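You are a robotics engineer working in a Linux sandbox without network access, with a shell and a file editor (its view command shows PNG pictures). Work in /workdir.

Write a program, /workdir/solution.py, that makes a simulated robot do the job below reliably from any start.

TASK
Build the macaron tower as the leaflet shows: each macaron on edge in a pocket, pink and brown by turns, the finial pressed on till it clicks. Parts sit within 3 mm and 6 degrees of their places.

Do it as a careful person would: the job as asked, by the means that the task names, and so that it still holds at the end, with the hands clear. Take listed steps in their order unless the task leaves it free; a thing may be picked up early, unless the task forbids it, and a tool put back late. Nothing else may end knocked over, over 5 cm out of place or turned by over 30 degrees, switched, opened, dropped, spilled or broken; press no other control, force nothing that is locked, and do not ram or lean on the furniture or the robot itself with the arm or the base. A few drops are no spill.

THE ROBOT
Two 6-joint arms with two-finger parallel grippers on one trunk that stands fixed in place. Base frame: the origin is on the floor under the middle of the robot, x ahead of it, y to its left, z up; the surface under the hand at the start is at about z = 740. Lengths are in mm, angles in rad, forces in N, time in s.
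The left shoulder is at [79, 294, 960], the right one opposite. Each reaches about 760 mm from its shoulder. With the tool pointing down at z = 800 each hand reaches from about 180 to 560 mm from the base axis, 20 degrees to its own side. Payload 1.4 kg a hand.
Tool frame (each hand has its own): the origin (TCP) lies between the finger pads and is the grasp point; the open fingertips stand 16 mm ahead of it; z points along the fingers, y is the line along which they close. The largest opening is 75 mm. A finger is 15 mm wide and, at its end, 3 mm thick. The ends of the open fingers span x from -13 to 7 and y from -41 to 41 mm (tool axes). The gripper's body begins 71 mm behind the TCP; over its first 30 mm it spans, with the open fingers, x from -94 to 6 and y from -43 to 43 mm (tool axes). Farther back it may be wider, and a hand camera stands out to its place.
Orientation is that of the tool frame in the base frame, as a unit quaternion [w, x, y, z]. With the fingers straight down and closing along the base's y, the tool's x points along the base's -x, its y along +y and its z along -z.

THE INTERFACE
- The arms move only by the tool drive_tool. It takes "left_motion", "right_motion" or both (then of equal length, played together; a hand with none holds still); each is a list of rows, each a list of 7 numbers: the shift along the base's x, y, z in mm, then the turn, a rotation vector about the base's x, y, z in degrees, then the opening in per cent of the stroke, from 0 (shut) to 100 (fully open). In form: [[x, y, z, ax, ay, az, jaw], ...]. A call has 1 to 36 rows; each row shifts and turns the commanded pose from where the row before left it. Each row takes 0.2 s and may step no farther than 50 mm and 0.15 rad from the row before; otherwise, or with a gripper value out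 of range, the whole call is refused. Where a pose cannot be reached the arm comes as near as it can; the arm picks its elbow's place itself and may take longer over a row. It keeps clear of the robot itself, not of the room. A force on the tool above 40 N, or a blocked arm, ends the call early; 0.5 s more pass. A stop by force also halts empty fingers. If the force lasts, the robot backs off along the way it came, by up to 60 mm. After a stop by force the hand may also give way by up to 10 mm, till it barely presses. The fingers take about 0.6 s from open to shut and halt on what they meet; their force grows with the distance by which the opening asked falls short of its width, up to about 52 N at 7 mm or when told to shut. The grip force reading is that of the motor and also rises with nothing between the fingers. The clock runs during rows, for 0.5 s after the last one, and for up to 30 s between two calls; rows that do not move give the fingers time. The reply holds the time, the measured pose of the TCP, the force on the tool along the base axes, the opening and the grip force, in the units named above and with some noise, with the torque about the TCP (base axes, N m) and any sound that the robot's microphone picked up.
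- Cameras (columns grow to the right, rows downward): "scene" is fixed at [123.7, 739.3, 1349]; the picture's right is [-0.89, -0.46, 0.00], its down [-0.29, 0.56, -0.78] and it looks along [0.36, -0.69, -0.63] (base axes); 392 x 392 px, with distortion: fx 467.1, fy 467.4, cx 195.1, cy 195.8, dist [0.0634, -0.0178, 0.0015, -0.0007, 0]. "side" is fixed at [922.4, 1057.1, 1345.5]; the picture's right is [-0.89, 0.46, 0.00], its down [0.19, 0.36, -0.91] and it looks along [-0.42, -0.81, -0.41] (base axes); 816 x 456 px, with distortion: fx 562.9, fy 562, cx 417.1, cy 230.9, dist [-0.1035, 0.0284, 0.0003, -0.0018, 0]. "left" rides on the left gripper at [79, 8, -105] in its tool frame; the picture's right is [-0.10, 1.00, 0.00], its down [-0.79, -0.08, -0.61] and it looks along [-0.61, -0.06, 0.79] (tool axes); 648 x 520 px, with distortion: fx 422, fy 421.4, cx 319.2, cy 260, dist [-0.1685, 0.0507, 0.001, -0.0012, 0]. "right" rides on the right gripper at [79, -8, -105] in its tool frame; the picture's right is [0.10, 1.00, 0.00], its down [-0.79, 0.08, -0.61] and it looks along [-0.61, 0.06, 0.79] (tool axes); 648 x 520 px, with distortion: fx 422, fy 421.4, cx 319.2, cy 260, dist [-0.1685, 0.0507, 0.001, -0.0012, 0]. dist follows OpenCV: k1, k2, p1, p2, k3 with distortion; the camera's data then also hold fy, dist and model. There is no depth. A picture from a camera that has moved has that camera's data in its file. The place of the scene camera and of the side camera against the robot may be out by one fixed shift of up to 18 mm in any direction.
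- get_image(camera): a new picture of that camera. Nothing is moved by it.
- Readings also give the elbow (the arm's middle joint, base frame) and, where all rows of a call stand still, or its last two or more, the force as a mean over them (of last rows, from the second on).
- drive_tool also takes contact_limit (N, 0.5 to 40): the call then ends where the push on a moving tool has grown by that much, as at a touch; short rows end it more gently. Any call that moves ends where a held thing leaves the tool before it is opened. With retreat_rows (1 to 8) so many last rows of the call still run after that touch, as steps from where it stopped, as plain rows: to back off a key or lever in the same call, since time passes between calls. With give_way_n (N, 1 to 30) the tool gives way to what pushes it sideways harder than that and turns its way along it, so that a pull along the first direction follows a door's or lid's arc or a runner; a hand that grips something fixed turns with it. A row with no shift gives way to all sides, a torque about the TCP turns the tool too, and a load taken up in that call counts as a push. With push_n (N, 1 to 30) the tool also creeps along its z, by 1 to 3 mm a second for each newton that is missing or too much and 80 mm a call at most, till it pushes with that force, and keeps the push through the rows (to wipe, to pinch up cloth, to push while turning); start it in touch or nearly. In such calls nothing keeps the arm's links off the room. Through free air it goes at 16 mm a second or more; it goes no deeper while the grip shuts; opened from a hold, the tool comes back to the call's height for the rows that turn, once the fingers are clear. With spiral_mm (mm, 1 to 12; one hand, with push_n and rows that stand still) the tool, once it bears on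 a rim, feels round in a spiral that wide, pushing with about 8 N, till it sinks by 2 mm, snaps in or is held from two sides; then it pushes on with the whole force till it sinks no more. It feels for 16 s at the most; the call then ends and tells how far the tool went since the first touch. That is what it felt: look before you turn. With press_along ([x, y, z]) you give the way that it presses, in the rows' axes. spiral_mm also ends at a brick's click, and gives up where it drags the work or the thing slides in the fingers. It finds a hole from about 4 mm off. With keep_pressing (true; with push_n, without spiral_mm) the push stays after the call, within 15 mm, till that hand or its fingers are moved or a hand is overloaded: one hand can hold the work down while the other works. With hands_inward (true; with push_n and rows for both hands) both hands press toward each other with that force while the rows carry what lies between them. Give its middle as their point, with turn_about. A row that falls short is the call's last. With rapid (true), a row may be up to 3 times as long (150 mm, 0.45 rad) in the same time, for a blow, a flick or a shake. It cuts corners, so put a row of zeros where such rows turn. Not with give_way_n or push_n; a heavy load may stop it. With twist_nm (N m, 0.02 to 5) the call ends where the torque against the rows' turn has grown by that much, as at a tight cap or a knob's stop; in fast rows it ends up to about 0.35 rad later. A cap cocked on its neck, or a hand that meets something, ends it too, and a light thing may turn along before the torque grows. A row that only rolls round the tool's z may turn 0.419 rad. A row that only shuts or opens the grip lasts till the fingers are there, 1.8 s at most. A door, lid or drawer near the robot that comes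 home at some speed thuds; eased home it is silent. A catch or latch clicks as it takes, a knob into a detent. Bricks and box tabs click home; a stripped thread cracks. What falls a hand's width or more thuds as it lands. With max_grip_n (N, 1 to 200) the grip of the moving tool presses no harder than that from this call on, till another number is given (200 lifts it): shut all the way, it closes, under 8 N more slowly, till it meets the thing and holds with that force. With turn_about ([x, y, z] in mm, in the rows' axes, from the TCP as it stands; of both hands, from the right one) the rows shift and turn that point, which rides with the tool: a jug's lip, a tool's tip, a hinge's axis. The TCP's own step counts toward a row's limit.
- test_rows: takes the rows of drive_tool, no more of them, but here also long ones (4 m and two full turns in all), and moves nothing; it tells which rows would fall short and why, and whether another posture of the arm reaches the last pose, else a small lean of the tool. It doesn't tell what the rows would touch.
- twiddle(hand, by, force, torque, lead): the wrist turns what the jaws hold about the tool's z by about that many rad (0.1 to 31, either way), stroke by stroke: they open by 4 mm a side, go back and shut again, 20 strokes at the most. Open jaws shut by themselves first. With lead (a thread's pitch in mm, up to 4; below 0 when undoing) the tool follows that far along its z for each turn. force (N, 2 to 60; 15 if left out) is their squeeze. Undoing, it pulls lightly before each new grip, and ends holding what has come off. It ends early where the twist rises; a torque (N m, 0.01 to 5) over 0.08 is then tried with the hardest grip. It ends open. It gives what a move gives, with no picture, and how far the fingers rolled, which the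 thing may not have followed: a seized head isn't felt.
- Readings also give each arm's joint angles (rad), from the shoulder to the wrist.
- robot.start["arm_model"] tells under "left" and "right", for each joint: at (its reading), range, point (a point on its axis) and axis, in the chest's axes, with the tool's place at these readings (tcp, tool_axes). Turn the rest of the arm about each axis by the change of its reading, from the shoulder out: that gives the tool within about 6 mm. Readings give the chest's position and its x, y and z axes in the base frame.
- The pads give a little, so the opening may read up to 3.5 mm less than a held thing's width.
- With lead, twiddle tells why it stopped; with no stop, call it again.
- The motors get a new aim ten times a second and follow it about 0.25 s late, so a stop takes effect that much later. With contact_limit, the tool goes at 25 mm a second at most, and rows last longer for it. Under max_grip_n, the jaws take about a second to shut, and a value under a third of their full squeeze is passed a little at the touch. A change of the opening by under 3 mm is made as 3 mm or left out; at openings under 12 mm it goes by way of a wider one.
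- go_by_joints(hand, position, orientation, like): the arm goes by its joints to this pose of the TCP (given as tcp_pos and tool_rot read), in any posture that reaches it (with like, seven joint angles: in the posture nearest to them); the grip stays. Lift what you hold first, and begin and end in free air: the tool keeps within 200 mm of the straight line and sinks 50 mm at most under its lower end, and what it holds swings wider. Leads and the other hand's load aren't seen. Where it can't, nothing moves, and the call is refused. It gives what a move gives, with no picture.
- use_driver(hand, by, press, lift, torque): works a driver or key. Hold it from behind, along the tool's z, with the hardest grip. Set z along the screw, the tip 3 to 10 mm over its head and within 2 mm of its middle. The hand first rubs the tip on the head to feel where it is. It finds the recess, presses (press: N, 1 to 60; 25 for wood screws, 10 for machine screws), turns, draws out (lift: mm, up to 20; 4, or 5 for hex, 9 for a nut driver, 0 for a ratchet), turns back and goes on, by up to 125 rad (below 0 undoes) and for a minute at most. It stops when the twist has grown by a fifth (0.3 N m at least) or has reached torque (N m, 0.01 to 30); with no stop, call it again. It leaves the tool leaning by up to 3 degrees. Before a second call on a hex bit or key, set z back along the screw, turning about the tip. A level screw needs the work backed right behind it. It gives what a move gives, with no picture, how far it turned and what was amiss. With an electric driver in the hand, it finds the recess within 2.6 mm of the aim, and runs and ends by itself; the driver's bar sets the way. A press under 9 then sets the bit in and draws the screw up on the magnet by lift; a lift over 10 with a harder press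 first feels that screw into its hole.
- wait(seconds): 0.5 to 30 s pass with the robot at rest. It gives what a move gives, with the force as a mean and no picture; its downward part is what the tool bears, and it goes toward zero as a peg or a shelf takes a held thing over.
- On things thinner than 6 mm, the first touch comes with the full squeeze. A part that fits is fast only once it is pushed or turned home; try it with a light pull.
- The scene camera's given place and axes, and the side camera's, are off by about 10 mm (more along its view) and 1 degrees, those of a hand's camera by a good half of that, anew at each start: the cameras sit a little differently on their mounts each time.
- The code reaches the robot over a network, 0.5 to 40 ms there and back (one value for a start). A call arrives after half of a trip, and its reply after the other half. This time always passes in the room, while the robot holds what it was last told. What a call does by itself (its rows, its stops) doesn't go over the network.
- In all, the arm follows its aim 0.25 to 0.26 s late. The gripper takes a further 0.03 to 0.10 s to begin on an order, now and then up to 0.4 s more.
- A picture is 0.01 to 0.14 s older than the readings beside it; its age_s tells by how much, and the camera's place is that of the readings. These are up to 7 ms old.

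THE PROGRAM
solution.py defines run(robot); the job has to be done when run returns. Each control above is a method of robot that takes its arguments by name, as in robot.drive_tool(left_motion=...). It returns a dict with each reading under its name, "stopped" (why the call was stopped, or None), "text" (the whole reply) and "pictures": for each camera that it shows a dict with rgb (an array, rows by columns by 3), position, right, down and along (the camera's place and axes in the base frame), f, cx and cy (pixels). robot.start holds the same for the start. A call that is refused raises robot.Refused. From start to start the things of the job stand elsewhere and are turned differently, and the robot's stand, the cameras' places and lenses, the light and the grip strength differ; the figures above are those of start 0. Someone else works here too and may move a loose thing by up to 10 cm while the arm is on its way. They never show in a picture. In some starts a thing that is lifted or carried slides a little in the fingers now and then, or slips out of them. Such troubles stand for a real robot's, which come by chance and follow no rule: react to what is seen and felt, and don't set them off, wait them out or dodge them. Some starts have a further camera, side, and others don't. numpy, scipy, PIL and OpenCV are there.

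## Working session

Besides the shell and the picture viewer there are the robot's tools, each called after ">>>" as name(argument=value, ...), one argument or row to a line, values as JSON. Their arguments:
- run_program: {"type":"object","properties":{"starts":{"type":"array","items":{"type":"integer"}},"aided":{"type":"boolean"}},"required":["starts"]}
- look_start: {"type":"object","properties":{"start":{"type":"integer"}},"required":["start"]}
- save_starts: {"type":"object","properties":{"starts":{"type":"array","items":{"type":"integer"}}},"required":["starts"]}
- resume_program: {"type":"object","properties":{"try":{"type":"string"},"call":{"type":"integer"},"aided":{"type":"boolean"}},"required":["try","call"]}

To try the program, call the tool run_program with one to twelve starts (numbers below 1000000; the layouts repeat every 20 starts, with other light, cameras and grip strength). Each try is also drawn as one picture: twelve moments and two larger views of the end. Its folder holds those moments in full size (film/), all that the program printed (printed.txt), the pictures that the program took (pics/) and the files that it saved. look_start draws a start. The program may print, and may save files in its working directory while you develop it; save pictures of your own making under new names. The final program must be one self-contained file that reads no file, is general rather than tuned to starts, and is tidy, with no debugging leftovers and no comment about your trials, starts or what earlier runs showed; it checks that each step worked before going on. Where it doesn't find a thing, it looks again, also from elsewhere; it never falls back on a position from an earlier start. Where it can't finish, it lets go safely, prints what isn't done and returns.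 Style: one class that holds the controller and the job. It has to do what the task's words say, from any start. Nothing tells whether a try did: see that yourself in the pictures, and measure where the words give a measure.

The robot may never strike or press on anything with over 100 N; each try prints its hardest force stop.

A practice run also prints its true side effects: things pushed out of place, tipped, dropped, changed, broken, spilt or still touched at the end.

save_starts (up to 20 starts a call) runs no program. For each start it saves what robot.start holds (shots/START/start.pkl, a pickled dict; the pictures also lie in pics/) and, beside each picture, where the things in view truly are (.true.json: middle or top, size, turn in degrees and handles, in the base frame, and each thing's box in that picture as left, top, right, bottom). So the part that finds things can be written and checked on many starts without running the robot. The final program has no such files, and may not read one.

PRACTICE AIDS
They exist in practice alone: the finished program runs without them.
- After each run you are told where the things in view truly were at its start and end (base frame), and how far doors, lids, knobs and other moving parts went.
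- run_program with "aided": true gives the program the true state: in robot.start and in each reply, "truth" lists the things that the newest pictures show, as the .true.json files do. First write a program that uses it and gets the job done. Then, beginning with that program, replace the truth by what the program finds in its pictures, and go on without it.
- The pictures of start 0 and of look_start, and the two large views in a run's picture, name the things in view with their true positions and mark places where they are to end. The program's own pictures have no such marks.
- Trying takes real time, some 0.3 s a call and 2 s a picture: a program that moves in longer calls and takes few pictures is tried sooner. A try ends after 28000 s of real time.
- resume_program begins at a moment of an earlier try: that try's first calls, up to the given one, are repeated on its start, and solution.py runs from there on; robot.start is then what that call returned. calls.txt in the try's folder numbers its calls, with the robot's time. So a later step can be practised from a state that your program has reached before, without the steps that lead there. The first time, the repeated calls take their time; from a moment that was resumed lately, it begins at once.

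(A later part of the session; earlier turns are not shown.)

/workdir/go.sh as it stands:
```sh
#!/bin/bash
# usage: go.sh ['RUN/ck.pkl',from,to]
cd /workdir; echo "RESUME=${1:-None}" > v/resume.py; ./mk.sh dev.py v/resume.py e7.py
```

```bash
cd /workdir && cat src/50_find.py src/60_calib.py
```

```text
    # ---------------------------------------------------------------- finding things

    def watch(self, arm, thing, far=230.0, roll=0.0, lean=-0.1, height=60.0):
        """Takes a picture from about that far off the thing, near this roll and lean; None where the arm can't."""
        self.park(self.other(arm))
        point, others = thing.pose[:3, 3], [other for other in self.things if other is not thing]
        sight, points = arm.eye[:3, :3] @ unit(np.array([0, -0.2, 1])), self.hand_points(arm, arm.width)
        options = itertools.product(np.arange(-0.6, 0.9, 0.1), np.arange(0, 200, 35), np.arange(-1.8, 1.9, 0.3))
        for tip, more, turn in sorted(options, key=lambda o: (o[0] / 0.2) ** 2 + (o[1] / 70) ** 2 + 4 * abs(o[2] - roll)):
            hand = pointing(point, self.azimuth(arm, point) + turn, lean + tip) @ shift(-arm.eye[:3, 3] - (far + more) * sight)
            q = self.readings_for(arm, hand)
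            ray = point + unit(apply(hand, arm.eye[:3, 3]) - point) * np.arange(40, far, 8)[:, None]
            if (self.slack(arm, q) > 0.08 and hand[2, 3] > self.table + height and self.clearance(arm, [q], points)[0] > 25
                    and self.distance(ray, others, "parts").min() > 8):
                self.travel(arm, hand)
                return self.look(arm)
        return None

    def hiders(self, thing, view):
        """All else that may hide a thing in this picture."""
        held = view.arm.held and record(pose=view.pose @ inv(view.arm.eye) @ view.arm.grasp, parts=view.arm.held.parts)
        return [other for other in self.things + [held] if other and other is not thing and other not in self.room]

    def riders(self, tier):
        """The macarons that stand on a tier."""
        return [part for part in self.tower if part.colour in tier.colours]

    def refit(self, thing, view, doubt=(8, 8, 6, 0.02, 0.02, 0.1)):
        """Brings a thing's pose up to date from a picture, if it is about where it was."""
        others = self.hiders(thing, view)
        if thing.colour:
            fit = self.fit_outline(thing, view, thing.pose, doubt, 9, others)
        else:
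            fit = self.fit_tier(thing, view, thing.pose, doubt, 9, others, self.riders(thing))
        self.log("refit", thing.name, int(fit.support), fit.share, gap(thing.pose, fit.pose) * np.repeat([1, 1 / DEG], 3))
        if fit.good:
            self.set_pose(thing, fit.pose)
        return fit.good

    def set_pose(self, thing, pose):
        """Notes a thing's new pose; the tower moves as one."""
        change = pose @ inv(thing.pose)
        for member in self.tower if thing in self.tower else [thing]:
            member.pose = change @ member.pose

    def confirm(self, thing, view):
        """Brings a thing's pose up to date from a picture; that it has left its place is an error."""
        if view and self.refit(thing, view):
            return
        before = thing.pose
        if not view or thing.colour or not self.respot(thing, view):
            self.lose(thing)
        if thing in self.missing or norm(gap(before, thing.pose) * np.repeat([1, 80], 3)) > 18:
            raise RuntimeError(f"the {thing.name} isn't where it was")

    def lose(self, thing):
        """Notes that a thing has to be looked for."""
        self.missing.append(thing)
        if thing.colour:
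            self.parts = [part for part in self.parts if part is not thing]
            self.tower = [member for member in self.tower if member is not thing]

    def refit_held(self, arm, view):
        """Finds how the thing sits in the hand, where it may have slid; false if the picture doesn't tell."""
        fitter = self.fit_outline if arm.held.colour else self.fit_tier
        for slid in (0 * Z, 10 * Z, 10 * X, -10 * X):
            fit = fitter(arm.held, self.from_hand(view), shift(slid) @ arm.grasp, (6, 0.7, 6, 0.03, 0.1, 0.06), 9)
            self.log("held", arm.held.name, int(fit.support), fit.share, gap(arm.grasp, fit.pose) * np.repeat([1, 1 / DEG], 3), arm.width)
            if fit.good:
                arm.grasp = fit.pose
                return True
        return False

    def spot_tiers(self, view, tiers, rough=False):
        """Fits these tiers around the gold pegs in a picture; rough allows for an arm that isn't calibrated."""
        ridges = blur(np.clip(view.light - blur(view.light, 4), -0.1, 0.1), 1.2) * view.free
        doubt = (25, 25, 25, 0.08, 0.08, 0.2) if rough else (8, 8, 5, 0.02, 0.02, 0.2)
        middle = (self.COLUMN_TOP + self.PEG_TOP) / 2
        heights = [(tier.pose[2, 3] if tier in self.tower else self.table + tier.base) + middle for tier in tiers]
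        for pixel, _, area in self.blobs(view, "gold", np.mean(heights)):
            if not 50 < area < 400:
                continue
            fits = []
            for tier, height in zip(tiers, heights):
                tries = self.random.normal(size=(1500 if rough else 500, 4)) * [0.4 * doubt[2], *[0.6 * doubt[3]] * 2, 9]
                peg = self.point_at(view, pixel, height)
                ray = unit(peg - view.pose[:3, 3])
                poses = np.array([frame((a, b, 0), peg + ray * far) @ frame(yaw * Z, -middle * Z) for far, a, b, yaw in tries])
                walls = tier.ridges[0, ::2] @ poses[:, :3, :3].transpose(0, 2, 1) + poses[:, None, :3, 3]
                scores = sample(ridges, self.project(view, walls)).sum(1)
                fits += [(tier, self.fit_tier(tier, view, poses[best], doubt, 6)) for best in np.argsort(-scores)[:3]]
            tier, best = max(fits, key=lambda pair: pair[1].support * pair[1].share ** 2)
            self.log("spot", tier.name, int(best.support), best.share, best.pose[:3, 3]) if not rough else 0
            if best.share > (0.4 if self.riders(tier) else 0.75) and best.support > 30:
                yield tier, best

    def respot(self, tier, view):
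        """Looks for a tier all over a picture; the macarons on the tower tell which of its pockets is which."""
        def likeness(pose):
            self.set_pose(tier, pose)
            shares = [self.filled(part, view) for part in self.tower if part.colour and tier in self.tower]
            return sum(share - 0.5 for share in shares if share is not None) - norm(gap(before, pose)[3:])

        before = tier.pose
        for _, fit in self.spot_tiers(view, [tier]):
            self.set_pose(tier, max(fit.pose @ spins(tier.pitch), key=likeness))
            if self.refit(tier, view):
                return True
            self.set_pose(tier, before)
        return False

    def fit_patch(self, colour, view, pixel):
        """The best fit of a part to a patch of its colour, standing or lying, on the table or on a tier."""
        finial, starts = colour == "gold", []
        radius, length = (self.KNOB, self.FINIAL) if finial else (self.RADIUS, self.THICK)
        plates = [tier.pose[2, 3] + 6 for tier in self.tiers
                  if norm((self.point_at(view, pixel, tier.pose[2, 3] + 20) - tier.pose[:3, 3])[:2]) < tier.rim]
        for level in [self.table + (0 if finial else 2)] + plates:
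            starts += [lying(self.point_at(view, pixel, level + radius), k * np.pi / 6) for k in range(12 if finial else 6)]
            starts.append(shift(self.point_at(view, pixel, level + length / 2)))
        part = self.make_part(colour)
        fits = [self.fit_outline(part, view, start, (8, 8, 3, 0.1, 0.1, 0.3), 6, self.tower) for start in starts]
        best = max(fits, key=lambda fit: fit.support * fit.share)
        part.pose, part.merit = best.pose, best.good * best.support * best.share ** 2
        return part

    def filled(self, part, view):
        """How much of the part has its colour in a picture; None if the picture doesn't show its place."""
        points = apply(part.pose, np.mgrid[-7:8:7, -7:8:7, -9:10:6].reshape(3, -1).T)
        seen = self.in_sight(view, points, [o for o in self.hiders(part, view) if o not in self.parts or o in self.tower], 3)
        if seen.mean() < 0.5 or norm(points[0] - view.pose[:3, 3]) > 560:
            return None
        return sample(self.mask(view, part.colour) * np.float32(1), self.project(view, points[seen])).mean()

    def spot_parts(self, views):
        """The loose macarons and the finial that these pictures agree on, the surest first."""
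        patches = [(norm(place - view.pose[:3, 3]), view, pixel, place, colour) for view in views for colour in self.COUNTS
                   for pixel, place, area in self.blobs(view, colour, self.table + 18) if 400 < area < 2100 + 100 * len(self.tower)]
        tried, found = [], []
        for far, view, pixel, place, colour in sorted(patches, key=lambda patch: patch[0]):
            merits = [part.merit for part in tried if part.colour == colour and norm((part.pose[:3, 3] - place)[:2]) < 25]
            if far < 560 and len(merits) < 4 and max(merits, default=0) < 80:
                tried.append(self.fit_patch(colour, view, pixel))
                self.log("patch", colour, int(far), tried[-1].pose[:3, 3], tried[-1].pose[:3, 2], tried[-1].merit, self.filled(tried[-1], view)) if len(views) == 1 and tried[-1].merit else 0
                tried[-1].merit *= (self.filled(tried[-1], view) or 0) > 0.45
        for part in sorted(tried, key=lambda part: -part.merit):
            shares = [share for share in (self.filled(part, view) for view in views) if share is not None]
            taken = any(norm(gap(other.pose, part.pose)[:3]) < 28 for other in found + self.tower if other.colour)
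            if part.merit > 50 and not taken and np.median(shares) > 0.35:
                found.append(part)
        return found

    def restock(self, view):
        """Replaces what is known of the loose parts by what a picture shows of them."""
        found = [part for part in self.spot_parts([view]) if cv2.pointPolygonTest(self.area, part.pose[:2, 3], True) > -150]
        for part in [part for part in self.parts if part not in self.tower]:
            share = self.filled(part, view)
            if share is not None and share < 0.05 or any(norm(gap(part.pose, new.pose)[:3]) < 24 for new in found):
                self.parts.remove(part)
        self.parts += found
        self.fence()

    def lookouts(self, thing):
        """Pictures of the place where a thing was, from several sides, and then of the whole table."""
        near = self.nearest_arm(thing.pose[:3, 3])
        for arm, roll in ((near, 0), (near, 1.3), (self.other(near), 0), (near, -1.3)):
            yield self.watch(arm, thing, 290, roll, height=100)
        for aside, arm in itertools.product((0, 1), (near, self.other(near))):
            yield from self.sweep(arm, aside)

    def search(self, thing):
        """Looks for a tier, or for as many parts of a colour as the job needs; tells whether it found them."""
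        for view in filter(None, self.lookouts(thing)):
            if not thing.colour and self.respot(thing, view):
                return True
            self.restock(view)
            if thing.colour and len(self.of_colour(thing.colour)) >= self.COUNTS[thing.colour]:
                return True
        return False

    def of_colour(self, colour):
        return [part for part in self.parts if part.colour == colour]

    # ---------------------------------------------------------------- calibration

    def note_sighting(self, tier, fit):
        """Keeps a tier's pose as the camera saw it, to calibrate the arm by."""
        spread = inv(fit.information + np.eye(6) * 1e-3) + np.diag(np.repeat([1.0, 0.005], 3) ** 2)
        self.sightings.append(record(tier=tier, arm=fit.view.arm, q=fit.view.q, pose=inv(fit.view.pose) @ fit.pose,
                                              weights=np.linalg.cholesky(inv(spread)).T))

    def calibrate(self):
        """Finds the arms' errors and the tiers' places that explain all sightings of the tiers on the table."""
        tiers = list({id(sighting.tier): sighting.tier for sighting in self.sightings}.values())
        usual = np.r_[np.zeros(6), 0.002, 0.002, 0.01, 0.01, np.zeros(6)]
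        doubt = np.r_[0.025, 0.04, 0.05, 0.07, 0.04, 0.05, 0.003, 0.003, 0.012, 0.015, [2] * 3, [0.008] * 3]

        def unpack(values):
            table, places = 740 + values[32], values[33:].reshape(-1, 3)
            poses = {id(tier): frame(yaw * Z, (x, y, table + tier.base)) for tier, (x, y, yaw) in zip(tiers, places)}
            return dict(left=values[:16], right=values[16:32]), table, poses

        def misses(values, softness):
            errors, _, poses = unpack(values)
            rows = [(values[:32] - np.tile(usual, 2)) / np.tile(doubt, 2), values[32:33] / 1.5]
            for arm in self.arms:
                for hand in (self.above(arm, -0.3, 230, 230), self.above(arm, -0.3, 400, 30)):
                    rows.append(gap(hand, self.hand_at(arm, self.solve(arm, hand), errors[arm.name]))[:3] / 4)
            for seen in self.sightings:
                pose = self.hand_at(seen.arm, seen.q, errors[seen.arm.name]) @ seen.arm.eye @ seen.pose
                miss = seen.weights @ gap(spun_like(pose, poses[id(seen.tier)], seen.tier.pitch), poses[id(seen.tier)])
                rows.append(miss / (1 + miss @ miss / 60) ** softness)
            return np.concatenate(rows)

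        values = np.r_[self.left.errors, self.right.errors, self.table - 740,
                       np.ravel([(*tier.pose[:2, 3], heading(tier.pose[:, 0])) for tier in tiers])]
        for softness in (0.25, 0.5):
            values = least_squares(misses, values, x_scale="jac", max_nfev=15, ftol=1e-3, args=(softness,)).x
        errors, self.table, poses = unpack(values)
        for arm in self.arms:
            arm.errors = errors[arm.name]
        for tier in tiers:
            tier.pose = poses[id(tier)]
        return norm(misses(values, 0)[45:].reshape(-1, 6), axis=1)

    def sweep(self, arm, aside=0.0):
        """Pictures from above that cover the table on this arm's side; the hand keeps within the robot's width."""
        self.park(self.other(arm))
        points = self.hand_points(arm, arm.width)
        for yaw, reach, lean, roll in ((-0.1, 175, -0.05, 0), (-0.15, 270, 0, 1.3), (-0.1, 380, 0.1, 0.55),
                                       (-0.6, 370, 0.15, 0), (-0.75, 220, -0.12, 0), (-0.2, 230, 0, -1.7)):
            hand = self.above(arm, yaw - 0.2 * aside, reach + 30 * aside, 240 - 40 * aside, lean, roll + 0.3 * aside)
            if self.clearance(arm, [self.readings_for(arm, hand)], points)[0] > 25:
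                self.travel(arm, hand, jaw=0)
                yield self.look(arm)

    def survey(self):
        """Finds all things, and calibrates both arms on the tiers."""
        views, self.sightings = [], []
        for aside in (0, 1):
            for view in itertools.chain(self.sweep(self.left, aside), self.sweep(self.right, aside)):
                views.append(view)
                for tier, fit in self.spot_tiers(view, self.tiers, rough=True):
                    tier.pose = fit.pose
                    self.note_sighting(tier, fit)
            if all(tier.pose is not None for tier in self.tiers):
                break
        else:
            raise RuntimeError("not all tiers were found")
        self.log("cal", self.calibrate())
        self.fence()
        for arm in reversed(self.arms):
            self.park(self.other(arm))
            self.drive(arm, [np.zeros(6)], jaw=self.STROKE)
            large, own = self.tiers[0], min(self.tiers[1:], key=lambda tier: norm(tier.pose[:3, 3] - arm.base))
            close = []
            for tier, roll, lean in ((own, 0, -0.3), (own, 1.2, 0.2), (large, 1.2, 0), (large, -1.2, 0.2), (own, -1.2, 0)):
                view = self.watch(arm, tier, 220, roll, lean, height=90)
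                if not view:
                    continue
                close.append(view)
                if len(close) == 1:
                    self.find_fingers(arm, close + [self.make_view(arm, self.robot.start["pictures"][arm.name])])
                for _, fit in self.spot_tiers(self.renew(close[-1]), [tier], rough=True):
                    self.log(arm.name, tier.name, int(fit.support), fit.share, gap(tier.pose, fit.pose))
                    if norm(gap(tier.pose, fit.pose)[:2]) > 20:
                        former, tier.pose = copy(tier), fit.pose
                        for seen in self.sightings:
                            seen.tier = former if seen.tier is tier else seen.tier
                    self.note_sighting(tier, fit)
            self.find_fingers(arm, close)
            views += close
        self.log("cal", self.calibrate())
        found = self.spot_parts([self.renew(view) for view in views])
        for colour, count in self.COUNTS.items():
            self.parts += [part for part in found if part.colour == colour][:count]
        for part in self.parts:
            if part.colour != "gold":
                self.trays.append(fixture("tray", np.r_[part.pose[:2, 3], self.table], post(26, 0, 13), post(48, 0, 4)))
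                self.trays[-1].parts = ()
        self.fence()
        covered = [apply(tier.pose @ turn, (tier.rim - 25) * X) for tier in self.tiers[1:] for turn in spins(0.5)]
        self.area = cv2.convexHull(np.array(covered + [thing.pose[:3, 3] for thing in self.tiers + self.parts], np.float32)[:, :2])
        self.log("FOUND", len(self.parts), [t.pose[:3, 3] for t in self.tiers + self.of_colour("gold")], self.table)
        for colour, count in self.COUNTS.items():
            if len(self.of_colour(colour)) < count:
                near = (self.of_colour(colour) or self.tiers)[-1]
                self.lose(self.make_part(colour, near.pose))
        return True

    def fence(self):
        """Takes the room to end just beyond the things on the right, and to lean away behind the farthest one."""
        rounds = [(*thing.pose[:2, 3], thing.solids[0].size) for thing in self.tiers + self.parts]
        right, back = min(min(y - 100 for _, y, _ in rounds), -410), max(x + size + 15 for x, _, size in rounds)
        self.room = [barrier("wall", right * Y + self.table * Z, Y, [(0, 0), (0, 900)], [(60, 290), (60, 380)]),
                     barrier("leaflet", back * X + self.table * Z, -X, [(0, 0), (-220, 400)])]
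```

```bash
cd /workdir && cat src/70_plan.py src/75_handle.py
```

```text
    # ---------------------------------------------------------------- planning grasps

    def grasps(self, thing, firm):
        """The ways to hold a thing: how much each is disliked, its pose in the hand, its width and the room around it."""
        leans = np.arange(-24, 24) * self.NOTCH
        if thing in self.tiers:
            return [record(dislike=0, pose=frame(a * Y, (-3, 0, 2)) @ frame(spin * Z, -38 * Z), width=2 * self.COLUMN, play=9)
                    for a in leans[np.cos(leans) < -0.6] for spin in np.arange(0, thing.notch - 0.01, self.NOTCH)]
        if thing.colour == "gold":
            return self.finial_grasps(leans, firm)
        faces = record(dislike=0, pose=frame(np.pi / 2 * X, (-1, 0, 10)), width=self.THICK, play=5)
        return [faces] + [record(dislike=2, pose=frame(a * Y, (-1, 0, 10)), width=2 * self.RADIUS, play=4) for a in leans[:24]]

    def finial_grasps(self, leans, firm):
        """Firm grasps are on the sleeve. Others pinch the ball, or span from it to the sleeve's lower rim."""
        stem, across = self.FINIAL - self.KNOB, 2 * self.KNOB
        ball_at, skew, span = shift(0, 0, self.FINIAL / 2 - stem), np.arctan2(stem, self.KNOB), np.hypot(stem, self.KNOB) + self.KNOB
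        kinds = [(0, shift(0, 0, 8), across), (0.8, shift(0, 0, 11), across)]
        if not firm:
            kinds += [(0.5, ball_at, across)] + [(2, frame(0.35 * side * X) @ ball_at, across) for side in (-1, 1)]
            kinds += [(3, frame(-side * skew * X, side * (span - across) / 2 * Y) @ ball_at, span) for side in (-1, 1)]
        return [record(dislike=dislike + shallow, pose=frame(a * Y, place) @ pose, width=width, play=7)
                for a in leans for shallow, place in ((0, (-2, 0, 7)), (0.7, (0.5, 0, 9))) for dislike, pose, width in kinds]

    def holds(self, arm, thing, pose, grasp, limit, steep=STEEP):
        """Cost, readings and pose of the hand for each way to have this grasp on the thing at this pose, best first."""
        hands = (pose if thing in self.tiers else levelled(pose)) @ thing.twins @ inv(grasp.pose)
        options = []
        for hand in hands[(np.abs(hands[:, 2, 1]) < 0.1) & (hands[:, 2, 2] < -np.cos(steep))]:
            lean, glance = np.arccos(-hand[2, 2] - 1e-9), np.arccos(-hand[2, :3] @ arm.eye[:3, 2])
            cost = (2.5 * lean / steep) ** 2 + max(glance / 0.35 - 2, 0) ** 2
            if cost > limit or norm(apply(hand, -230 * Z) - arm.base) > 620:
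                continue
            q = self.readings_for(arm, hand)
            high = self.readings_for(arm, shift(self.HOVER * Z) @ hand) if self.slack(arm, q) > 0.05 else q
            if self.slack(arm, high) > 0.05:
                strain = [(1.3 - q[2]) / 0.35, abs(q[5]) / 5, (abs(q[5]) - 1.7) / 0.3, (abs(high[3]) - 1.3) / 0.2,
                          (-arm.side * q[0] - 0.8) / 0.3]
                cost += (np.maximum(strain, 0) ** 2).sum() + sum(a is arm and norm(q - bad) < 0.25 for a, bad in self.shunned)
                options.append(record(cost=cost, postures=(q, high), hand=hand))
        return sorted(options, key=lambda option: option.cost)

    def free_hold(self, arm, thing, pose, opening, options):
        """The best of these holds at which the open hand touches nothing; one that sees the thing is better."""
        points, best = self.hand_points(arm, opening), None
        others = [other for other in self.things if other is not thing]
        sunk = max(0, self.table - min(apply(pose, body.skin)[:, 2].min() for body in thing.parts))
        for option in options:
            if best and best.cost < option.cost:
                break
            room = self.clearance(arm, option.postures, points, [thing], sunk)
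            if room[0] > 1.5 and room[1] > 6:
                eye = apply(shift(self.HOVER * Z) @ option.hand, arm.eye[:3, 3])
                option.blind = self.distance(np.linspace(pose[:3, 3], eye, 30)[4:], others, "parts").min() < 3
                option.cost += 4 * option.blind + max(0, 1 - room[0] / 4)
                best = option if not best or option.cost < best.cost else best
        return best

    def plan(self, things, goal, start=None, limit=30.0, steep=STEEP):
        """The best way for an arm to take one of these things to the goal in one grasp; None if none is under the limit.

        A leaning wrist gives way under a push, so steep is small where the thing has to be pressed on.
        """
        ways, best = [], None
        for arm, grasp in itertools.product(self.arms, self.grasps(things[0], steep < self.STEEP)):
            puts = None
            for thing in things:
                pose = thing.pose if start is None else start
                takes = self.holds(arm, thing, pose, grasp, limit) if puts != [] else []
                puts = self.holds(arm, thing, goal, grasp, limit, steep) if takes and puts is None else puts
                if takes and puts:
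                    ways.append((grasp.dislike + takes[0].cost + puts[0].cost, arm, thing, pose, grasp, takes, puts))
        for least, arm, thing, pose, grasp, takes, puts in sorted(ways, key=lambda way: way[0]):
            if least > limit:
                break
            put = self.free_hold(arm, thing, goal, grasp.width + 2 * self.EASE, [copy(option) for option in puts])
            take = put and self.free_hold(arm, thing, pose, grasp.width + 2 * grasp.play, takes)
            if take and grasp.dislike + take.cost + put.cost < limit:
                limit = grasp.dislike + take.cost + put.cost
                best = record(cost=limit, arm=arm, thing=thing, grasp=grasp, take=take, put=put, goal=goal)
        return best

    def free_spots(self, thing, room):
        """Places on the table, among the things that were found on it, that have this much room around them."""
        grid = np.mgrid[200:700:10, -500:500:10].reshape(2, -1).T.astype(float)
        spots = np.array([(*spot, self.table + 2) for spot in grid if cv2.pointPolygonTest(self.area, spot, False) > 0])
        others = [other for other in self.things if other is not thing and not (thing in self.tower and other in self.tower)]
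        return spots[np.minimum(self.distance(spots, others), self.distance(spots + 20 * Z, others)) > room] - 2 * Z

    def rests(self, thing):
        """Poses in which the thing can be put down on the table, at a few handy spots away from its edges."""
        spots, chosen = self.free_spots(thing, thing.solids[0].size + 25), []
        reach = np.array([norm(spots[:, :2] - arm.base[:2], axis=1) for arm in self.arms])
        inside = np.minimum([cv2.pointPolygonTest(self.area, spot[:2], True) for spot in spots], 70)
        for awkward in (np.abs(reach[0] - 400), np.abs(reach[1] - 400), reach.max(0)) * 2 if len(spots) else ():
            taken = np.array([norm(spots - spot, axis=1) < 70 for spot in chosen]).any(0)
            chosen.append(spots[(awkward - inside + 1e3 * taken).argmin()])
        for spot in chosen:
            yaw = self.azimuth(self.nearest_arm(spot), spot)
            if thing in self.tiers:
                yield shift(spot + thing.base * Z)
            elif thing.colour == "gold":
                yield from (shift(spot + self.FINIAL / 2 * Z), *(lying(spot + self.KNOB * Z, yaw + a) for a in (0, np.pi)))
            else:
                yield from (shift(spot + self.THICK / 2 * Z), *(lying(spot + self.RADIUS * Z, yaw + a) for a in (0, np.pi / 2)))

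    def stations(self, thing, goal, limit, steep=STEEP):
        """The cost and the pose of each rest from which the thing can be taken to the goal, best first."""
        ways = [(self.plan([thing], goal, rest, limit, steep), rest) for rest in self.rests(thing)]
        return sorted(((way.cost, rest) for way, rest in ways if way), key=lambda station: station[0])

    def detour(self, things, stations, limit):
        """The way to one of the stations that costs least with the way on from there; None if none is under the limit."""
        best = None
        for onward, rest in stations:
            way = self.plan(things, rest, limit=limit - onward)
            if way:
                best, limit = way, way.cost + onward
        return best

    def nearest_arm(self, point):
        return self.left if point[1] > 0 else self.right

    # ---------------------------------------------------------------- handling

    def take(self, way):
        """Looks at the thing from just above, goes down to it and shuts the fingers."""
        arm, thing, opening = way.arm, way.thing, way.grasp.width + 2 * way.grasp.play
        self.log("WAY", arm.name, thing.name, thing.pose[:3, 3], way.cost, way.grasp.width, way.take.postures[0], way.put.postures[0], way.take.blind, way.put.blind)
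        self.way = way
        self.park(self.other(arm))
        own = inv(thing.pose) @ way.take.hand
        if way.take.blind:
            self.confirm(thing, self.watch(arm, thing, 170))
        self.travel(arm, shift(self.HOVER * Z) @ thing.pose @ own, jaw=opening + 20)
        if not way.take.blind:
            self.confirm(thing, self.look(arm))
        self.approach(arm, thing.pose @ own, (28, 14, 5, 0), jaw=opening + 2)
        self.drive(arm, [np.zeros(6)] * 2, jaw=0, max_grip_n=thing.grip)
        self.log("took", thing.name, gap(thing.pose @ own, self.hand_at(arm)) * np.repeat([1, 1 / DEG], 3), arm.width, self.reply[arm.name + "_grasp_force"])
        arm.held, arm.origin = thing, self.hand_at(arm)
        arm.grasp = inv(arm.origin) @ thing.pose
        arm.grasp[1, 3] = way.grasp.pose[1, 3]
        if not -5 < arm.width - way.grasp.width < 3:
            self.let_go(arm)
            self.lose(thing)
            raise RuntimeError(f"the {arm.name} hand didn't get hold of the {thing.name}")

    def let_go(self, arm, play=EASE):
        """Opens the fingers a little and goes straight up, till they are well above the thing."""
        thing = arm.held
        self.set_pose(thing, self.hand_at(arm) @ arm.grasp)
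        arm.held, top = None, max(apply(thing.pose, body.skin)[:, 2].max() for body in thing.parts)
        self.drive(arm, [np.zeros(6)], jaw=arm.width + 2 * play + 2)
        self.follow(arm, self.upward(arm, top + 32 - self.hand_at(arm)[2, 3]), pace=14, rest=0)

    def aim(self, way):
        """The pose of the hand, near the planned one, at which what it holds is at the goal."""
        held = way.put.hand @ way.arm.grasp
        goal = spun_like(way.goal, held, way.thing.notch) if way.thing in self.tiers else aligned(held, way.goal)
        return goal @ inv(way.arm.grasp)

    def steer(self, way, tier=None, first=True):
        """Mends the aim by a picture of the held thing and of the tier under it; a later look may be hidden by the hand."""
        view = self.look(way.arm)
        if tier:
            before = tier.pose
            (self.confirm if first else self.refit)(tier, view)
            way.goal, way.put.hand = (tier.pose @ inv(before) @ pose for pose in (way.goal, way.put.hand))
        if not self.refit_held(way.arm, view) and tier:
            raise RuntimeError(f"the {way.thing.name} isn't in the {way.arm.name} hand as it should be")
        return self.aim(way)

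    def carry(self, way, aside=0.0):
        """Takes the thing and brings it over its goal, or that far to the side of it."""
        self.take(way)
        self.travel(way.arm, shift(self.HOVER * Z) @ self.aim(way) @ shift(aside * Y), rise=30)

    def relocate(self, way):
        """Puts a thing down somewhere else on the table and looks how it has come to rest."""
        self.carry(way)
        self.approach(way.arm, self.steer(way), (20, 8, 3, 0, -1.5))
        self.let_go(way.arm, 6)
        if not self.refit(way.thing, self.look(way.arm), (6, 6, 4, 0.1, 0.1, 0.1)):
            self.lose(way.thing)

    def route(self, things, goal, steep=STEEP):
        """The way that takes one of these things to the goal; None after one was only put where it is easier to get."""
        way = self.plan(things, goal, steep=steep)
        if way and way.cost < 9:
            return way
        stations = self.stations(things[0], goal, 12, steep)
        step = self.detour(things, stations, way.cost - 2 if way else 18)
        if way and not step:
            return way
        for _, rest in stations[:4]:
            step = step or self.detour(things, self.stations(things[0], rest, 14), 45)
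        step = step or self.detour(things, stations, 45)
        if not step:
            self.lose(things[0])
            raise RuntimeError(f"no hand can bring a {things[0].name} to its place")
        self.relocate(step)
        return None

    def empty_hand(self, arm):
        """Puts back what the hand holds, or notes that it has been dropped, and lifts the hand clear."""
        if arm.held:
            self.drive(arm, [np.zeros(6)] * 5)
        if arm.held and arm.width < 12:
            thing, arm.held = arm.held, None
            thing.pose = shift(*self.hand_at(arm)[:2, 3], self.table + 20)
            self.lose(thing)
        if arm.held:
            self.travel(arm, shift(self.HOVER * Z) @ arm.origin, rise=25)
            self.approach(arm, arm.origin, (20, 10, 5, 1))
            self.let_go(arm, 5)
        elif self.clearance(arm, [arm.q], self.hand_points(arm, arm.width), self.room + self.trunk)[0] < 8:
            self.follow(arm, self.upward(arm, self.HOVER), pace=14)

    def recover(self):
        """After a trouble: empties the hands and looks for what is missing."""
        for arm in self.arms:
            self.empty_hand(arm)
        while self.missing:
            self.search(self.missing[-1])
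            self.missing.pop()
```

```bash
cd /workdir && cat src/80_job.py src/90_run.py dev.py e7.py sm.sh r.sh
```

```text
    # ---------------------------------------------------------------- the job

    def seat(self, tier, pocket):
        """The pose of a macaron in this pocket."""
        return tier.pose @ frame(pocket * tier.pitch * Z) @ lying((tier.ring, 0, self.RADIUS), 0)

    def settle(self, macaron, tier, view=None):
        """Counts a macaron to the tower if it stands in a pocket for its colour, for all that a picture can tell."""
        pocket = self.pocket_of(macaron, tier)
        seat, place = self.seat(tier, pocket), macaron.pose[:3, 3]
        offset = inv(seat) @ macaron.pose
        sits = macaron.colour == tier.colours[pocket % len(tier.colours)] and norm(offset[:3, 3]) < 7 and norm(offset[:2, 2]) < 8 * DEG
        self.log("RESULT", offset[:3, 3] * [-1, 1, 1], offset[:2, 2] / DEG) if view else 0
        self.tower = [member for member in self.tower if member is not macaron] + [macaron] * bool(sits)
        if sits:
            place = self.point_at(view, self.project(view, place), seat[2, 3]) if view else place
            macaron.pose = seat @ shift(np.clip(apply(inv(seat), place), -self.PLAY, self.PLAY))
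        return sits

    @staticmethod
    def pocket_of(macaron, tier):
        return round(heading(apply(inv(tier.pose), macaron.pose[:3, 3])) / tier.pitch) % tier.pockets

    def centre(self, tier):
        """Slides the large tier over the table to where both arms can work on it."""
        self.tower = self.tower or [tier]
        here, macarons = tier.pose[:3, 3], [part.pose[0, 3] for part in self.parts if part.colour != "gold"]
        others = [other for other in self.things if other not in self.tower]
        spots = self.free_spots(tier, tier.rim + 8)
        spots = spots[spots[:, 0] > max(315, min(macarons) + 55)]
        strain = np.maximum(norm(spots - self.left.base, axis=1) - 25, norm(spots - self.right.base, axis=1))
        for spot in spots[np.argsort(strain)][:40]:
            if norm((spot - here)[:2]) < 25:
                break
            room = self.distance(np.linspace((*here[:2], self.table + 2), spot + 2 * Z, 30), others)
            way = room.min() > min(tier.rim + 4, room[0] - 1) and self.plan([tier], shift(spot + tier.base * Z) @ frame(tier.pose[:3, :3]))
            if way:
                self.take(way)
                self.follow(way.arm, self.straight(way.arm, self.hand_at(way.arm), way.put.hand), pace=14)
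                self.let_go(way.arm, 10)
                view = self.look(way.arm)
                if not self.respot(tier, view):
                    self.lose(tier)
                return False
        return True

    def fill(self, tier):
        """Stands a macaron in the hardest of the tier's empty pockets; true once all are seen to be filled."""
        for part in self.parts:
            if part.colour in tier.colours and part not in self.tower:
                self.settle(part, tier)
        empty = set(range(tier.pockets)) - {self.pocket_of(rider, tier) for rider in self.riders(tier)}
        if not empty:
            return self.inspect(tier)
        loose = {k: self.loose(tier.colours[k % len(tier.colours)]) for k in empty}
        ways = {k: self.plan(loose[k], self.seat(tier, k)) for k in empty}
        pocket = max(ways, key=lambda k: ways[k].cost if ways[k] else -1)
        way = self.route(loose[pocket], self.seat(tier, pocket))
        if way:
            self.stand(way, tier)
        return False

    def loose(self, colour):
        """The parts of this colour that aren't on the tower yet; that there is none is an error."""
        parts = [part for part in self.of_colour(colour) if part not in self.tower]
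        if not parts:
            self.lose(self.make_part(colour, (self.of_colour(colour) or self.tiers)[-1].pose))
            raise RuntimeError(f"a {self.missing[-1].name} is missing")
        return parts

    def stand(self, way, tier):
        """Lowers a macaron into its pocket, and checks that it stands there."""
        arm, macaron = way.arm, way.thing
        self.carry(way)
        self.approach(arm, self.steer(way, tier), (26, 17, 14))
        self.approach(arm, self.steer(way, tier, first=False), (10, 6, 3, 0.5))
        self.let_go(arm)
        view, before = self.look(arm), tier.pose
        self.refit(tier, view)
        macaron.pose = tier.pose @ inv(before) @ macaron.pose
        if not self.refit(macaron, view, (4, 4, 4, 0.1, 0.1, 0.1)):
            self.lose(macaron)
        if macaron in self.missing or not self.settle(macaron, tier, view):
            raise RuntimeError(f"the {macaron.name} doesn't stand in its pocket")

    def inspect(self, tier):
        """Looks the tier over from above; true if none of its macarons has left its pocket."""
        unseen, arm = self.riders(tier), self.way.arm
        for roll in (0, 1.3, -1.3):
            view = unseen and self.watch(arm, tier, 250, roll, -0.3)
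            if view:
                self.confirm(tier, view)
            for macaron in list(unseen) if view else ():
                fit = self.fit_outline(macaron, view, macaron.pose, np.repeat([4, 0.1], 3), 6, self.hiders(macaron, view))
                share = self.filled(macaron, view)
                self.log("inspect", macaron.name, int(fit.support), fit.share, share)
                if fit.good and fit.support > 50:
                    macaron.pose = fit.pose
                    self.settle(macaron, tier, view)
                    unseen.remove(macaron)
                elif share is not None and share < 0.2:
                    self.lose(macaron)
                    unseen.remove(macaron)
        return len(self.riders(tier)) == tier.pockets

    def press(self, arm, goal, force):
        """Lowers what the hand holds onto a peg, feeling round if need be, pushes it home and eases off again."""
        def push(newtons, **options):
            self.drive(arm, [np.zeros(6)] * 4, push_n=newtons, press_along=[0, 0, -1], **options)
            self.log("pressed", newtons, gap(goal, self.hand_at(arm)) * np.repeat([1, 1 / DEG], 3), self.reply[arm.name + "_wrist_force"], arm.width)
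            return self.hand_at(arm)[2, 3] - goal[2, 3]

        self.approach(arm, goal, (21, 16, 13))
        self.clicked, touched = False, push(7)
        height = push(10, spiral_mm=7) if touched > 6 and not self.clicked else touched
        went_on = self.clicked or height < 7.5 or touched - height > 7
        if went_on and force:
            push(force)
        push(1)
        if not went_on and not self.clicked:
            raise RuntimeError(f"the {arm.held.name} doesn't go onto the peg")

    def stack(self, tier):
        """Sets a tier on the peg of the one below, which is looked at past the held tier's rim; true once it sits."""
        below = self.tiers[self.tiers.index(tier) - 1]
        goal = below.pose @ shift(0, 0, self.COLUMN_TOP + tier.base)
        offset = inv(goal) @ tier.pose
        turn = min((heading(pose[:, 0]) for pose in offset @ spins(tier.pitch)), key=lambda yaw: abs(wrap(yaw, np.pi / 2)))
        self.log("STACKED", offset[:3, 3], offset[:2, 2] / DEG, wrap(turn, tier.notch) / DEG)
        if norm(offset[:3, 3] * [1, 1, 1.5]) < 10 and norm(offset[:2, 2]) < 4 * DEG and abs(wrap(turn, tier.notch)) < 5 * DEG:
            tier.pose = goal @ frame(turn * Z)
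            self.tower.append(tier)
            return True
        way = self.route([tier], goal, 0.65)
        if not way:
            return False
        arm, hover = way.arm, shift(self.HOVER * Z)

        def room(aside):
            q = self.readings_for(arm, hover @ way.put.hand @ shift(aside * Y))
            return min(self.slack(arm, q) * 200, self.clearance(arm, [q], self.hand_points(arm, way.grasp.width), [tier])[0])

        self.carry(way, max((below.rim + 10, -below.rim - 10), key=room))
        goal = self.steer(way, below)
        self.follow(arm, self.straight(arm, self.hand_at(arm), hover @ goal), pace=20)
        check(self, "over" + tier.name[0])
        self.approach(arm, goal, (28,))
        self.press(arm, goal, 0)
        self.let_go(arm, 9)
        tier.pose = way.goal @ frame(heading((inv(way.goal) @ tier.pose)[:, 0]) * Z)
        self.confirm(tier, self.look(arm))
        return False

    def crown(self, tier):
        """Presses the finial onto the top tier's peg; true once it has clicked home."""
        way = self.route(self.loose("gold"), tier.pose @ shift(0, 0, self.COLUMN_TOP + self.FINIAL / 2), 0.45)
        if not way:
            return False
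        self.carry(way)
        self.drive(way.arm, [np.zeros(6)] * 3, max_grip_n=200)
        self.approach(way.arm, self.steer(way, tier), (30, 24))
        check(self, "overf")
        self.press(way.arm, self.steer(way, tier, first=False), 30)
        if not self.clicked:
            raise RuntimeError("the finial didn't click")
        self.let_go(way.arm, 7)
        self.tower.append(way.thing)
        return True

    def insist(self, step, *arguments):
        """Repeats a step till it is done, recovering from what goes wrong on the way and shunning the postures of it."""
        troubles = 0
        for _ in range(60):
            try:
                self.recover()
                if step(*arguments):
                    return
            except (RuntimeError, self.robot.Refused) as trouble:
                self.log("TROUBLE", trouble)
                troubles += 1
                if troubles > 9:
                    raise
                if self.way:
                    self.shunned += [(self.way.arm, hold.postures[0]) for hold in (self.way.take, self.way.put)]
        raise RuntimeError("the step never came to an end")

    def steps(self):
        """The job in the leaflet's order: what each step is called, its method and what that works on."""
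        large, medium, small = self.tiers
        return [("finding the parts", self.survey), ("placing the large tier", self.centre, large),
                ("the pink and brown macarons", self.fill, large), ("the medium tier", self.stack, medium),
                ("the green macarons", self.fill, medium), ("the small tier", self.stack, small),
                ("the yellow macarons", self.fill, small), ("the finial", self.crown, small),
                ("the last look", self.fill, small)]

    def build(self):
        """Does the job as far as it can be done, and leaves both hands empty and raised."""
        steps = self.steps()
        try:
            while steps:
                self.insist(*steps[0][1:])
                steps.pop(0)
            print("The tower is built.")
        except (RuntimeError, ValueError, self.robot.Refused) as trouble:
            print(f"Stopped because {trouble}. Not done: {', '.join(step[0] for step in steps)}.")
        for arm, action in itertools.product(self.arms, (self.empty_hand, self.park)):
            try:
                action(arm)
            except (RuntimeError, ValueError, self.robot.Refused) as trouble:
                print(f"The {arm.name} hand may not be clear: {trouble}.")


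def run(robot):
    TowerBuilder(robot).build()


# ---- development only
import pickle, time, sys, traceback
np.set_printoptions(precision=2,suppress=True,linewidth=200)
class Rec:
    def __init__(s,robot):
        s.r=robot; s.Refused=robot.Refused; s.start=robot.start; s.calls=[]; s.f=open('log.txt','w'); s.pics=0; s.base=0; s.clock=0
    def log(s,*a): print('[%d p%d %.0fs]'%(len(s.calls),s.pics,s.clock),*[('%.2f'%x if isinstance(x,(float,np.floating)) else x) for x in a],file=s.f,flush=True)
    def __getattr__(s,n):
        f=getattr(s.r,n)
        def call(**k):
            r=f(**k)
            c={a:b for a,b in r.items() if a not in('pictures',)}
            c['pictures']={cn:{a:b for a,b in p.items() if a!='rgb'} for cn,p in r.get('pictures',{}).items()}
            for cn,p in r.get('pictures',{}).items():
                s.pics+=1; c['pictures'][cn]['png']=cv2.imencode('.png',p['rgb'],[cv2.IMWRITE_PNG_COMPRESSION,1])[1]
            s.calls.append((n,k,c)); s.clock=r.get('clock',s.clock)
            odd=[l for l in r['text'].split('\n') if l and not l.startswith(('left_','right_','clock','chest','taken','left joints allow','right joints allow'))]
            odd=[l for l in odd if 'joints allow' not in l]
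            if odd and n!='get_image': s.log('TEXT',odd)
            return r
        return call
    def save(s,b=None):
        st=None if b is None else dict(arms={a.name:(a.errors,a.eye) for a in b.arms},table=b.table,things=[(t.name,t.colour,t.pose) for t in b.tiers+b.parts],full={k:v for k,v in vars(b).items() if k not in('robot','log','reply') and not callable(v)})
        pickle.dump((s.start,s.calls,st),open('rec.pkl','wb'))
def check(b,tag):
    d={k:v for k,v in vars(b).items() if k not in('robot','log','reply') and not callable(v)}
    pickle.dump(d,open('ck_%s_%d.pkl'%(tag,len(b.robot.calls)+b.robot.base),'wb'))
def restore(robot,f):
    R=Rec(robot); b=TowerBuilder.__new__(TowerBuilder); vars(b).update(pickle.load(open('/workdir/runs/'+f,'rb'))); b.robot=R; b.log=R.log; b.reply=robot.start
    R.base=int(f.split('_')[-1][:-4])
    b.clicked=False
    for k,t in enumerate(b.tiers):
        n=b.make_tier(t.name); n.pose=t.pose; n.identity=t.identity; vars(t).update(vars(n))
    for p in b.parts:
        if p.colour=='gold': n=b.make_part('gold',p.pose); n.identity=p.identity; vars(p).update(vars(n))
    if not hasattr(b,'shunned'):
        b.way=None; b.shunned=[]
        b.parts=[b.make_part('gold',p.pose+shift(0,0,b.table+11.5-p.pose[2,3])-np.eye(4)) if p.colour=='gold' else p for p in b.parts]
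    return R,b
def make(robot):
    R=Rec(robot); b=TowerBuilder(R); b.log=R.log; return R,b
NAMES=['survey','centre','large','stackm','medium','stacks','small','crown','last']
def run(robot):
    spec=RESUME
    R,b=restore(robot,spec[0]) if spec else make(robot)
    try:
        for name,step in list(zip(NAMES,b.steps()))[spec[1] if spec else 0:spec[2] if spec else 9]:
            b.insist(*step[1:])
            b.log('DONE',name,b.tiers[0].pose[:3,3])
            check(b,name)
        for a in b.arms: b.park(a)
        print('BUILT')
    except Exception: b.log(traceback.format_exc()); print('EXC')
    finally: R.save(b)
#!/bin/bash
# summary of runs
for r in "$@"; do echo "== $r"; python3 - "$r" <<'P'
import sys,re
L=open(f'/workdir/runs/{sys.argv[1]}/log.txt').read().split('\n')
res=[];ways=[];last=''
for l in L:
    if 'RESULT' in l:
        v=[float(x) for x in re.findall(r'-?\d+\.\d*',l.split('RESULT')[1])]; res.append('%.0f/%.0f'%(max(abs(v[1]),abs(v[2])),max(abs(v[3]),abs(v[4]))))
    elif ' WAY ' in l:
        w=l.split(' WAY ')[1]; t=w.split(']')[1].split(); ways.append(w[0].upper()+w.split()[1][0]+('r' if t[1].startswith(('41','39')) else '')+'%.0f'%float(t[0]))
    elif 'STACKED' in l:
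        v=[float(x) for x in re.findall(r'-?\d+\.\d*',l.split('STACKED')[1])]
        if abs(v[2])<30: res.append('S%.0f,%.0f,%.0f/%.0f/%.0f'%(*v[:3],max(abs(v[3]),abs(v[4])),v[5]))
    elif 'pressed' in l:
        v=[float(x) for x in re.findall(r'-?\d+\.?\d*',l.split('pressed')[1])]
        if v[0]>1: ways.append('(%.0f:%.0f,%.0f,%.0f)'%tuple(v[:4]))
    elif 'heard: snap' in l: ways.append('SNAP')
    elif re.search('TROUBLE|TEXT|Error|FOUND|DONE (centre|last)',l): print(l[:170]) if l[l.find(']'):][:60]!=last else 0; last=l[l.find(']'):][:60]
print(*ways);print(*res)
P
done
#!/bin/bash
# r.sh RUN from to [cols]: log lines between these calls
./lg.sh $1 ${4:-190} | awk -F'[][ ]' -v a=$2 -v b=$3 '$2>=a && $2<=b' | grep -v "\] patch\|\] spot\|\] inspect" | uniq
```

```bash
cd /workdir && ./go.sh && cat lg.sh sh.py off.py t24.py t30.py && ls runs
```

```text
#!/bin/bash
grep -v "TEXT \[\"[a-z]* joints allow a turn about the tool's z of: \[[^]]*\]\"\]$" runs/$1/log.txt | cut -c1-${2:-200}
# sh.py RUN cols scale call... : montage of the pictures taken at these calls
import sys,pickle,cv2,numpy as np
run=sys.argv[1];cols=int(sys.argv[2]);sc=float(sys.argv[3])
start,calls,_=pickle.load(open(f'/workdir/runs/{run}/rec.pkl','rb')); ims=[]
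for c in sys.argv[4:]:
    for n,p in calls[int(c)-1][2]['pictures'].items():
        im=cv2.resize(cv2.imdecode(p['png'],1)[...,::-1].copy(),None,fx=sc,fy=sc,interpolation=cv2.INTER_AREA); cv2.putText(im,c+n[0],(3,14),0,0.5,(0,255,255),1); ims.append(im)
h=max(i.shape[0] for i in ims);w=max(i.shape[1] for i in ims); M=np.zeros(((len(ims)+cols-1)//cols*h,cols*w,3),np.uint8)
for k,i in enumerate(ims): M[k//cols*h:k//cols*h+i.shape[0],k%cols*w:k%cols*w+i.shape[1]]=i
cv2.imwrite('/workdir/v/a.jpg',M)
import pickle,cv2,numpy as np,types,sys
import core
from core import *
np.set_printoptions(precision=2,suppress=True,linewidth=200)
def load(run,state=True):
    start,calls,st=pickle.load(open(f'runs/{run}/rec.pkl','rb'))
    if state and st and 'full' in st:
        b=TowerBuilder.__new__(TowerBuilder); vars(b).update(st['full']); b.robot=types.SimpleNamespace(start=start)
    else:
        b=TowerBuilder(types.SimpleNamespace(start=start))
        if state and st:
            for a in b.arms: a.errors,a.eye=st['arms'][a.name]
            b.table=st['table']
    b.log=print
    b.st=st; b.calls=calls
    return b
def getview(b,i):
    n,k,r=b.calls[i]; cam=k['camera']; p=dict(r['pictures'][cam]); p['rgb']=cv2.imdecode(p['png'],1)
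    a=b.left if cam=='left' else b.right
    for j in range(i,-1,-1):
        if cam+'_width' in b.calls[j][2]: a.width=b.calls[j][2][cam+'_width'];break
    a.q=b.solve(a,b.camera_pose(p)@inv(a.mount)); v=b.make_view(a,p); v.rgb=p['rgb']; v.i=i; return v
def pics(b): return [i for i,c in enumerate(b.calls) if c[0]=='get_image' and c[1]['camera'] in('left','right')]
from off import *
import time
def ck(f):
    b=TowerBuilder.__new__(TowerBuilder); vars(b).update(pickle.load(open(f,'rb'))); b.log=print; return b
if __name__=='__main__':
  b=ck('/tmp/rp/ck_centre_62.pkl'); L=b.tiers[0]
  for k in range(8):
    P=b.of_colour(L.colours[k%2]); s=b.seat(L,k); o=[]
    for a in b.arms:
        g=b.grasps(P[0])[0]; H=b.holds(a,P[0],s,g); h=b.free_hold(a,P[0],s,28,H)
        o.append((int(norm((s[:3,3]-a.base)[:2])),len(H),h and round(float(h.cost),1)))
    print(k,s[:2,3],o)
  for p in b.parts[:8]:
    a=b.left;H=b.holds(a,p,p.pose,g); h=b.free_hold(a,p,p.pose,32,H); print(p.name,p.pose[:3,3],len(H),h and round(h.cost,1),H and b.clearance(a,H[0].postures,b.hand_points(a,32),[p]))
from t24 import *
import glob
def show(w): return '%s%.0f w%.0f d%.1f %.0f/%.0f'%(w.arm.name[0],w.cost,w.grasp.width,w.grasp.dislike,np.arccos(-w.take.hand[2,2]-1e-9)/DEG,np.arccos(-w.put.hand[2,2]-1e-9)/DEG)+('B' if w.take.blind else '')
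def solve(b,F):
    S=b.tiers[2]; goal=S.pose@shift(0,0,b.COLUMN_TOP+b.FINIAL/2); out=[]; t=time.time()
    def rel(w): out.append(show(w)+' @%.0f,%.0f'%tuple(w.goal[:2,3])); w.thing.pose=w.goal
    b.relocate=rel; b.lose=lambda t:0
    for k in range(5):
        try: w=b.route([F],goal,0.45)
        except RuntimeError as e: out.append('FAIL'); break
        if w: out.append(show(w)); break
    return ' | '.join(out)+' t%.0f'%(time.time()-t)
if __name__=='__main__':
  for r in sys.argv[1:]:
    f=glob.glob(f'runs/{r}/ck_small*')[0]; b=ck(f); F=b.of_colour('gold')[0]; P=F.pose.copy(); print(r,P[:3,3],P[:3,2],b.tiers[0].pose[:2,3])
    for yaw in range(0,360,30):
        F.pose=lying(np.r_[P[:2,3],b.table+11.5],heading(P[:3,2])+yaw*DEG); print(' ',yaw,solve(b,F),flush=True)
002_start1
003_start0
004_start14
005_start11
005_start18
005_start5
006_start11
006_start5
007_start5
008_start5
009_start11
010_start2
010_start5
011_start18
012_start14
013_start14
014_start11
015_start18
016_start13
016_start6
017_start12
017_start13
017_start14
017_start8
018_start12
018_start13
018_start14
018_start8
019_start12
019_start13
019_start14
019_start8
020_start14
021_start13
022_start12
022_start17
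022_start6
022_start8
```

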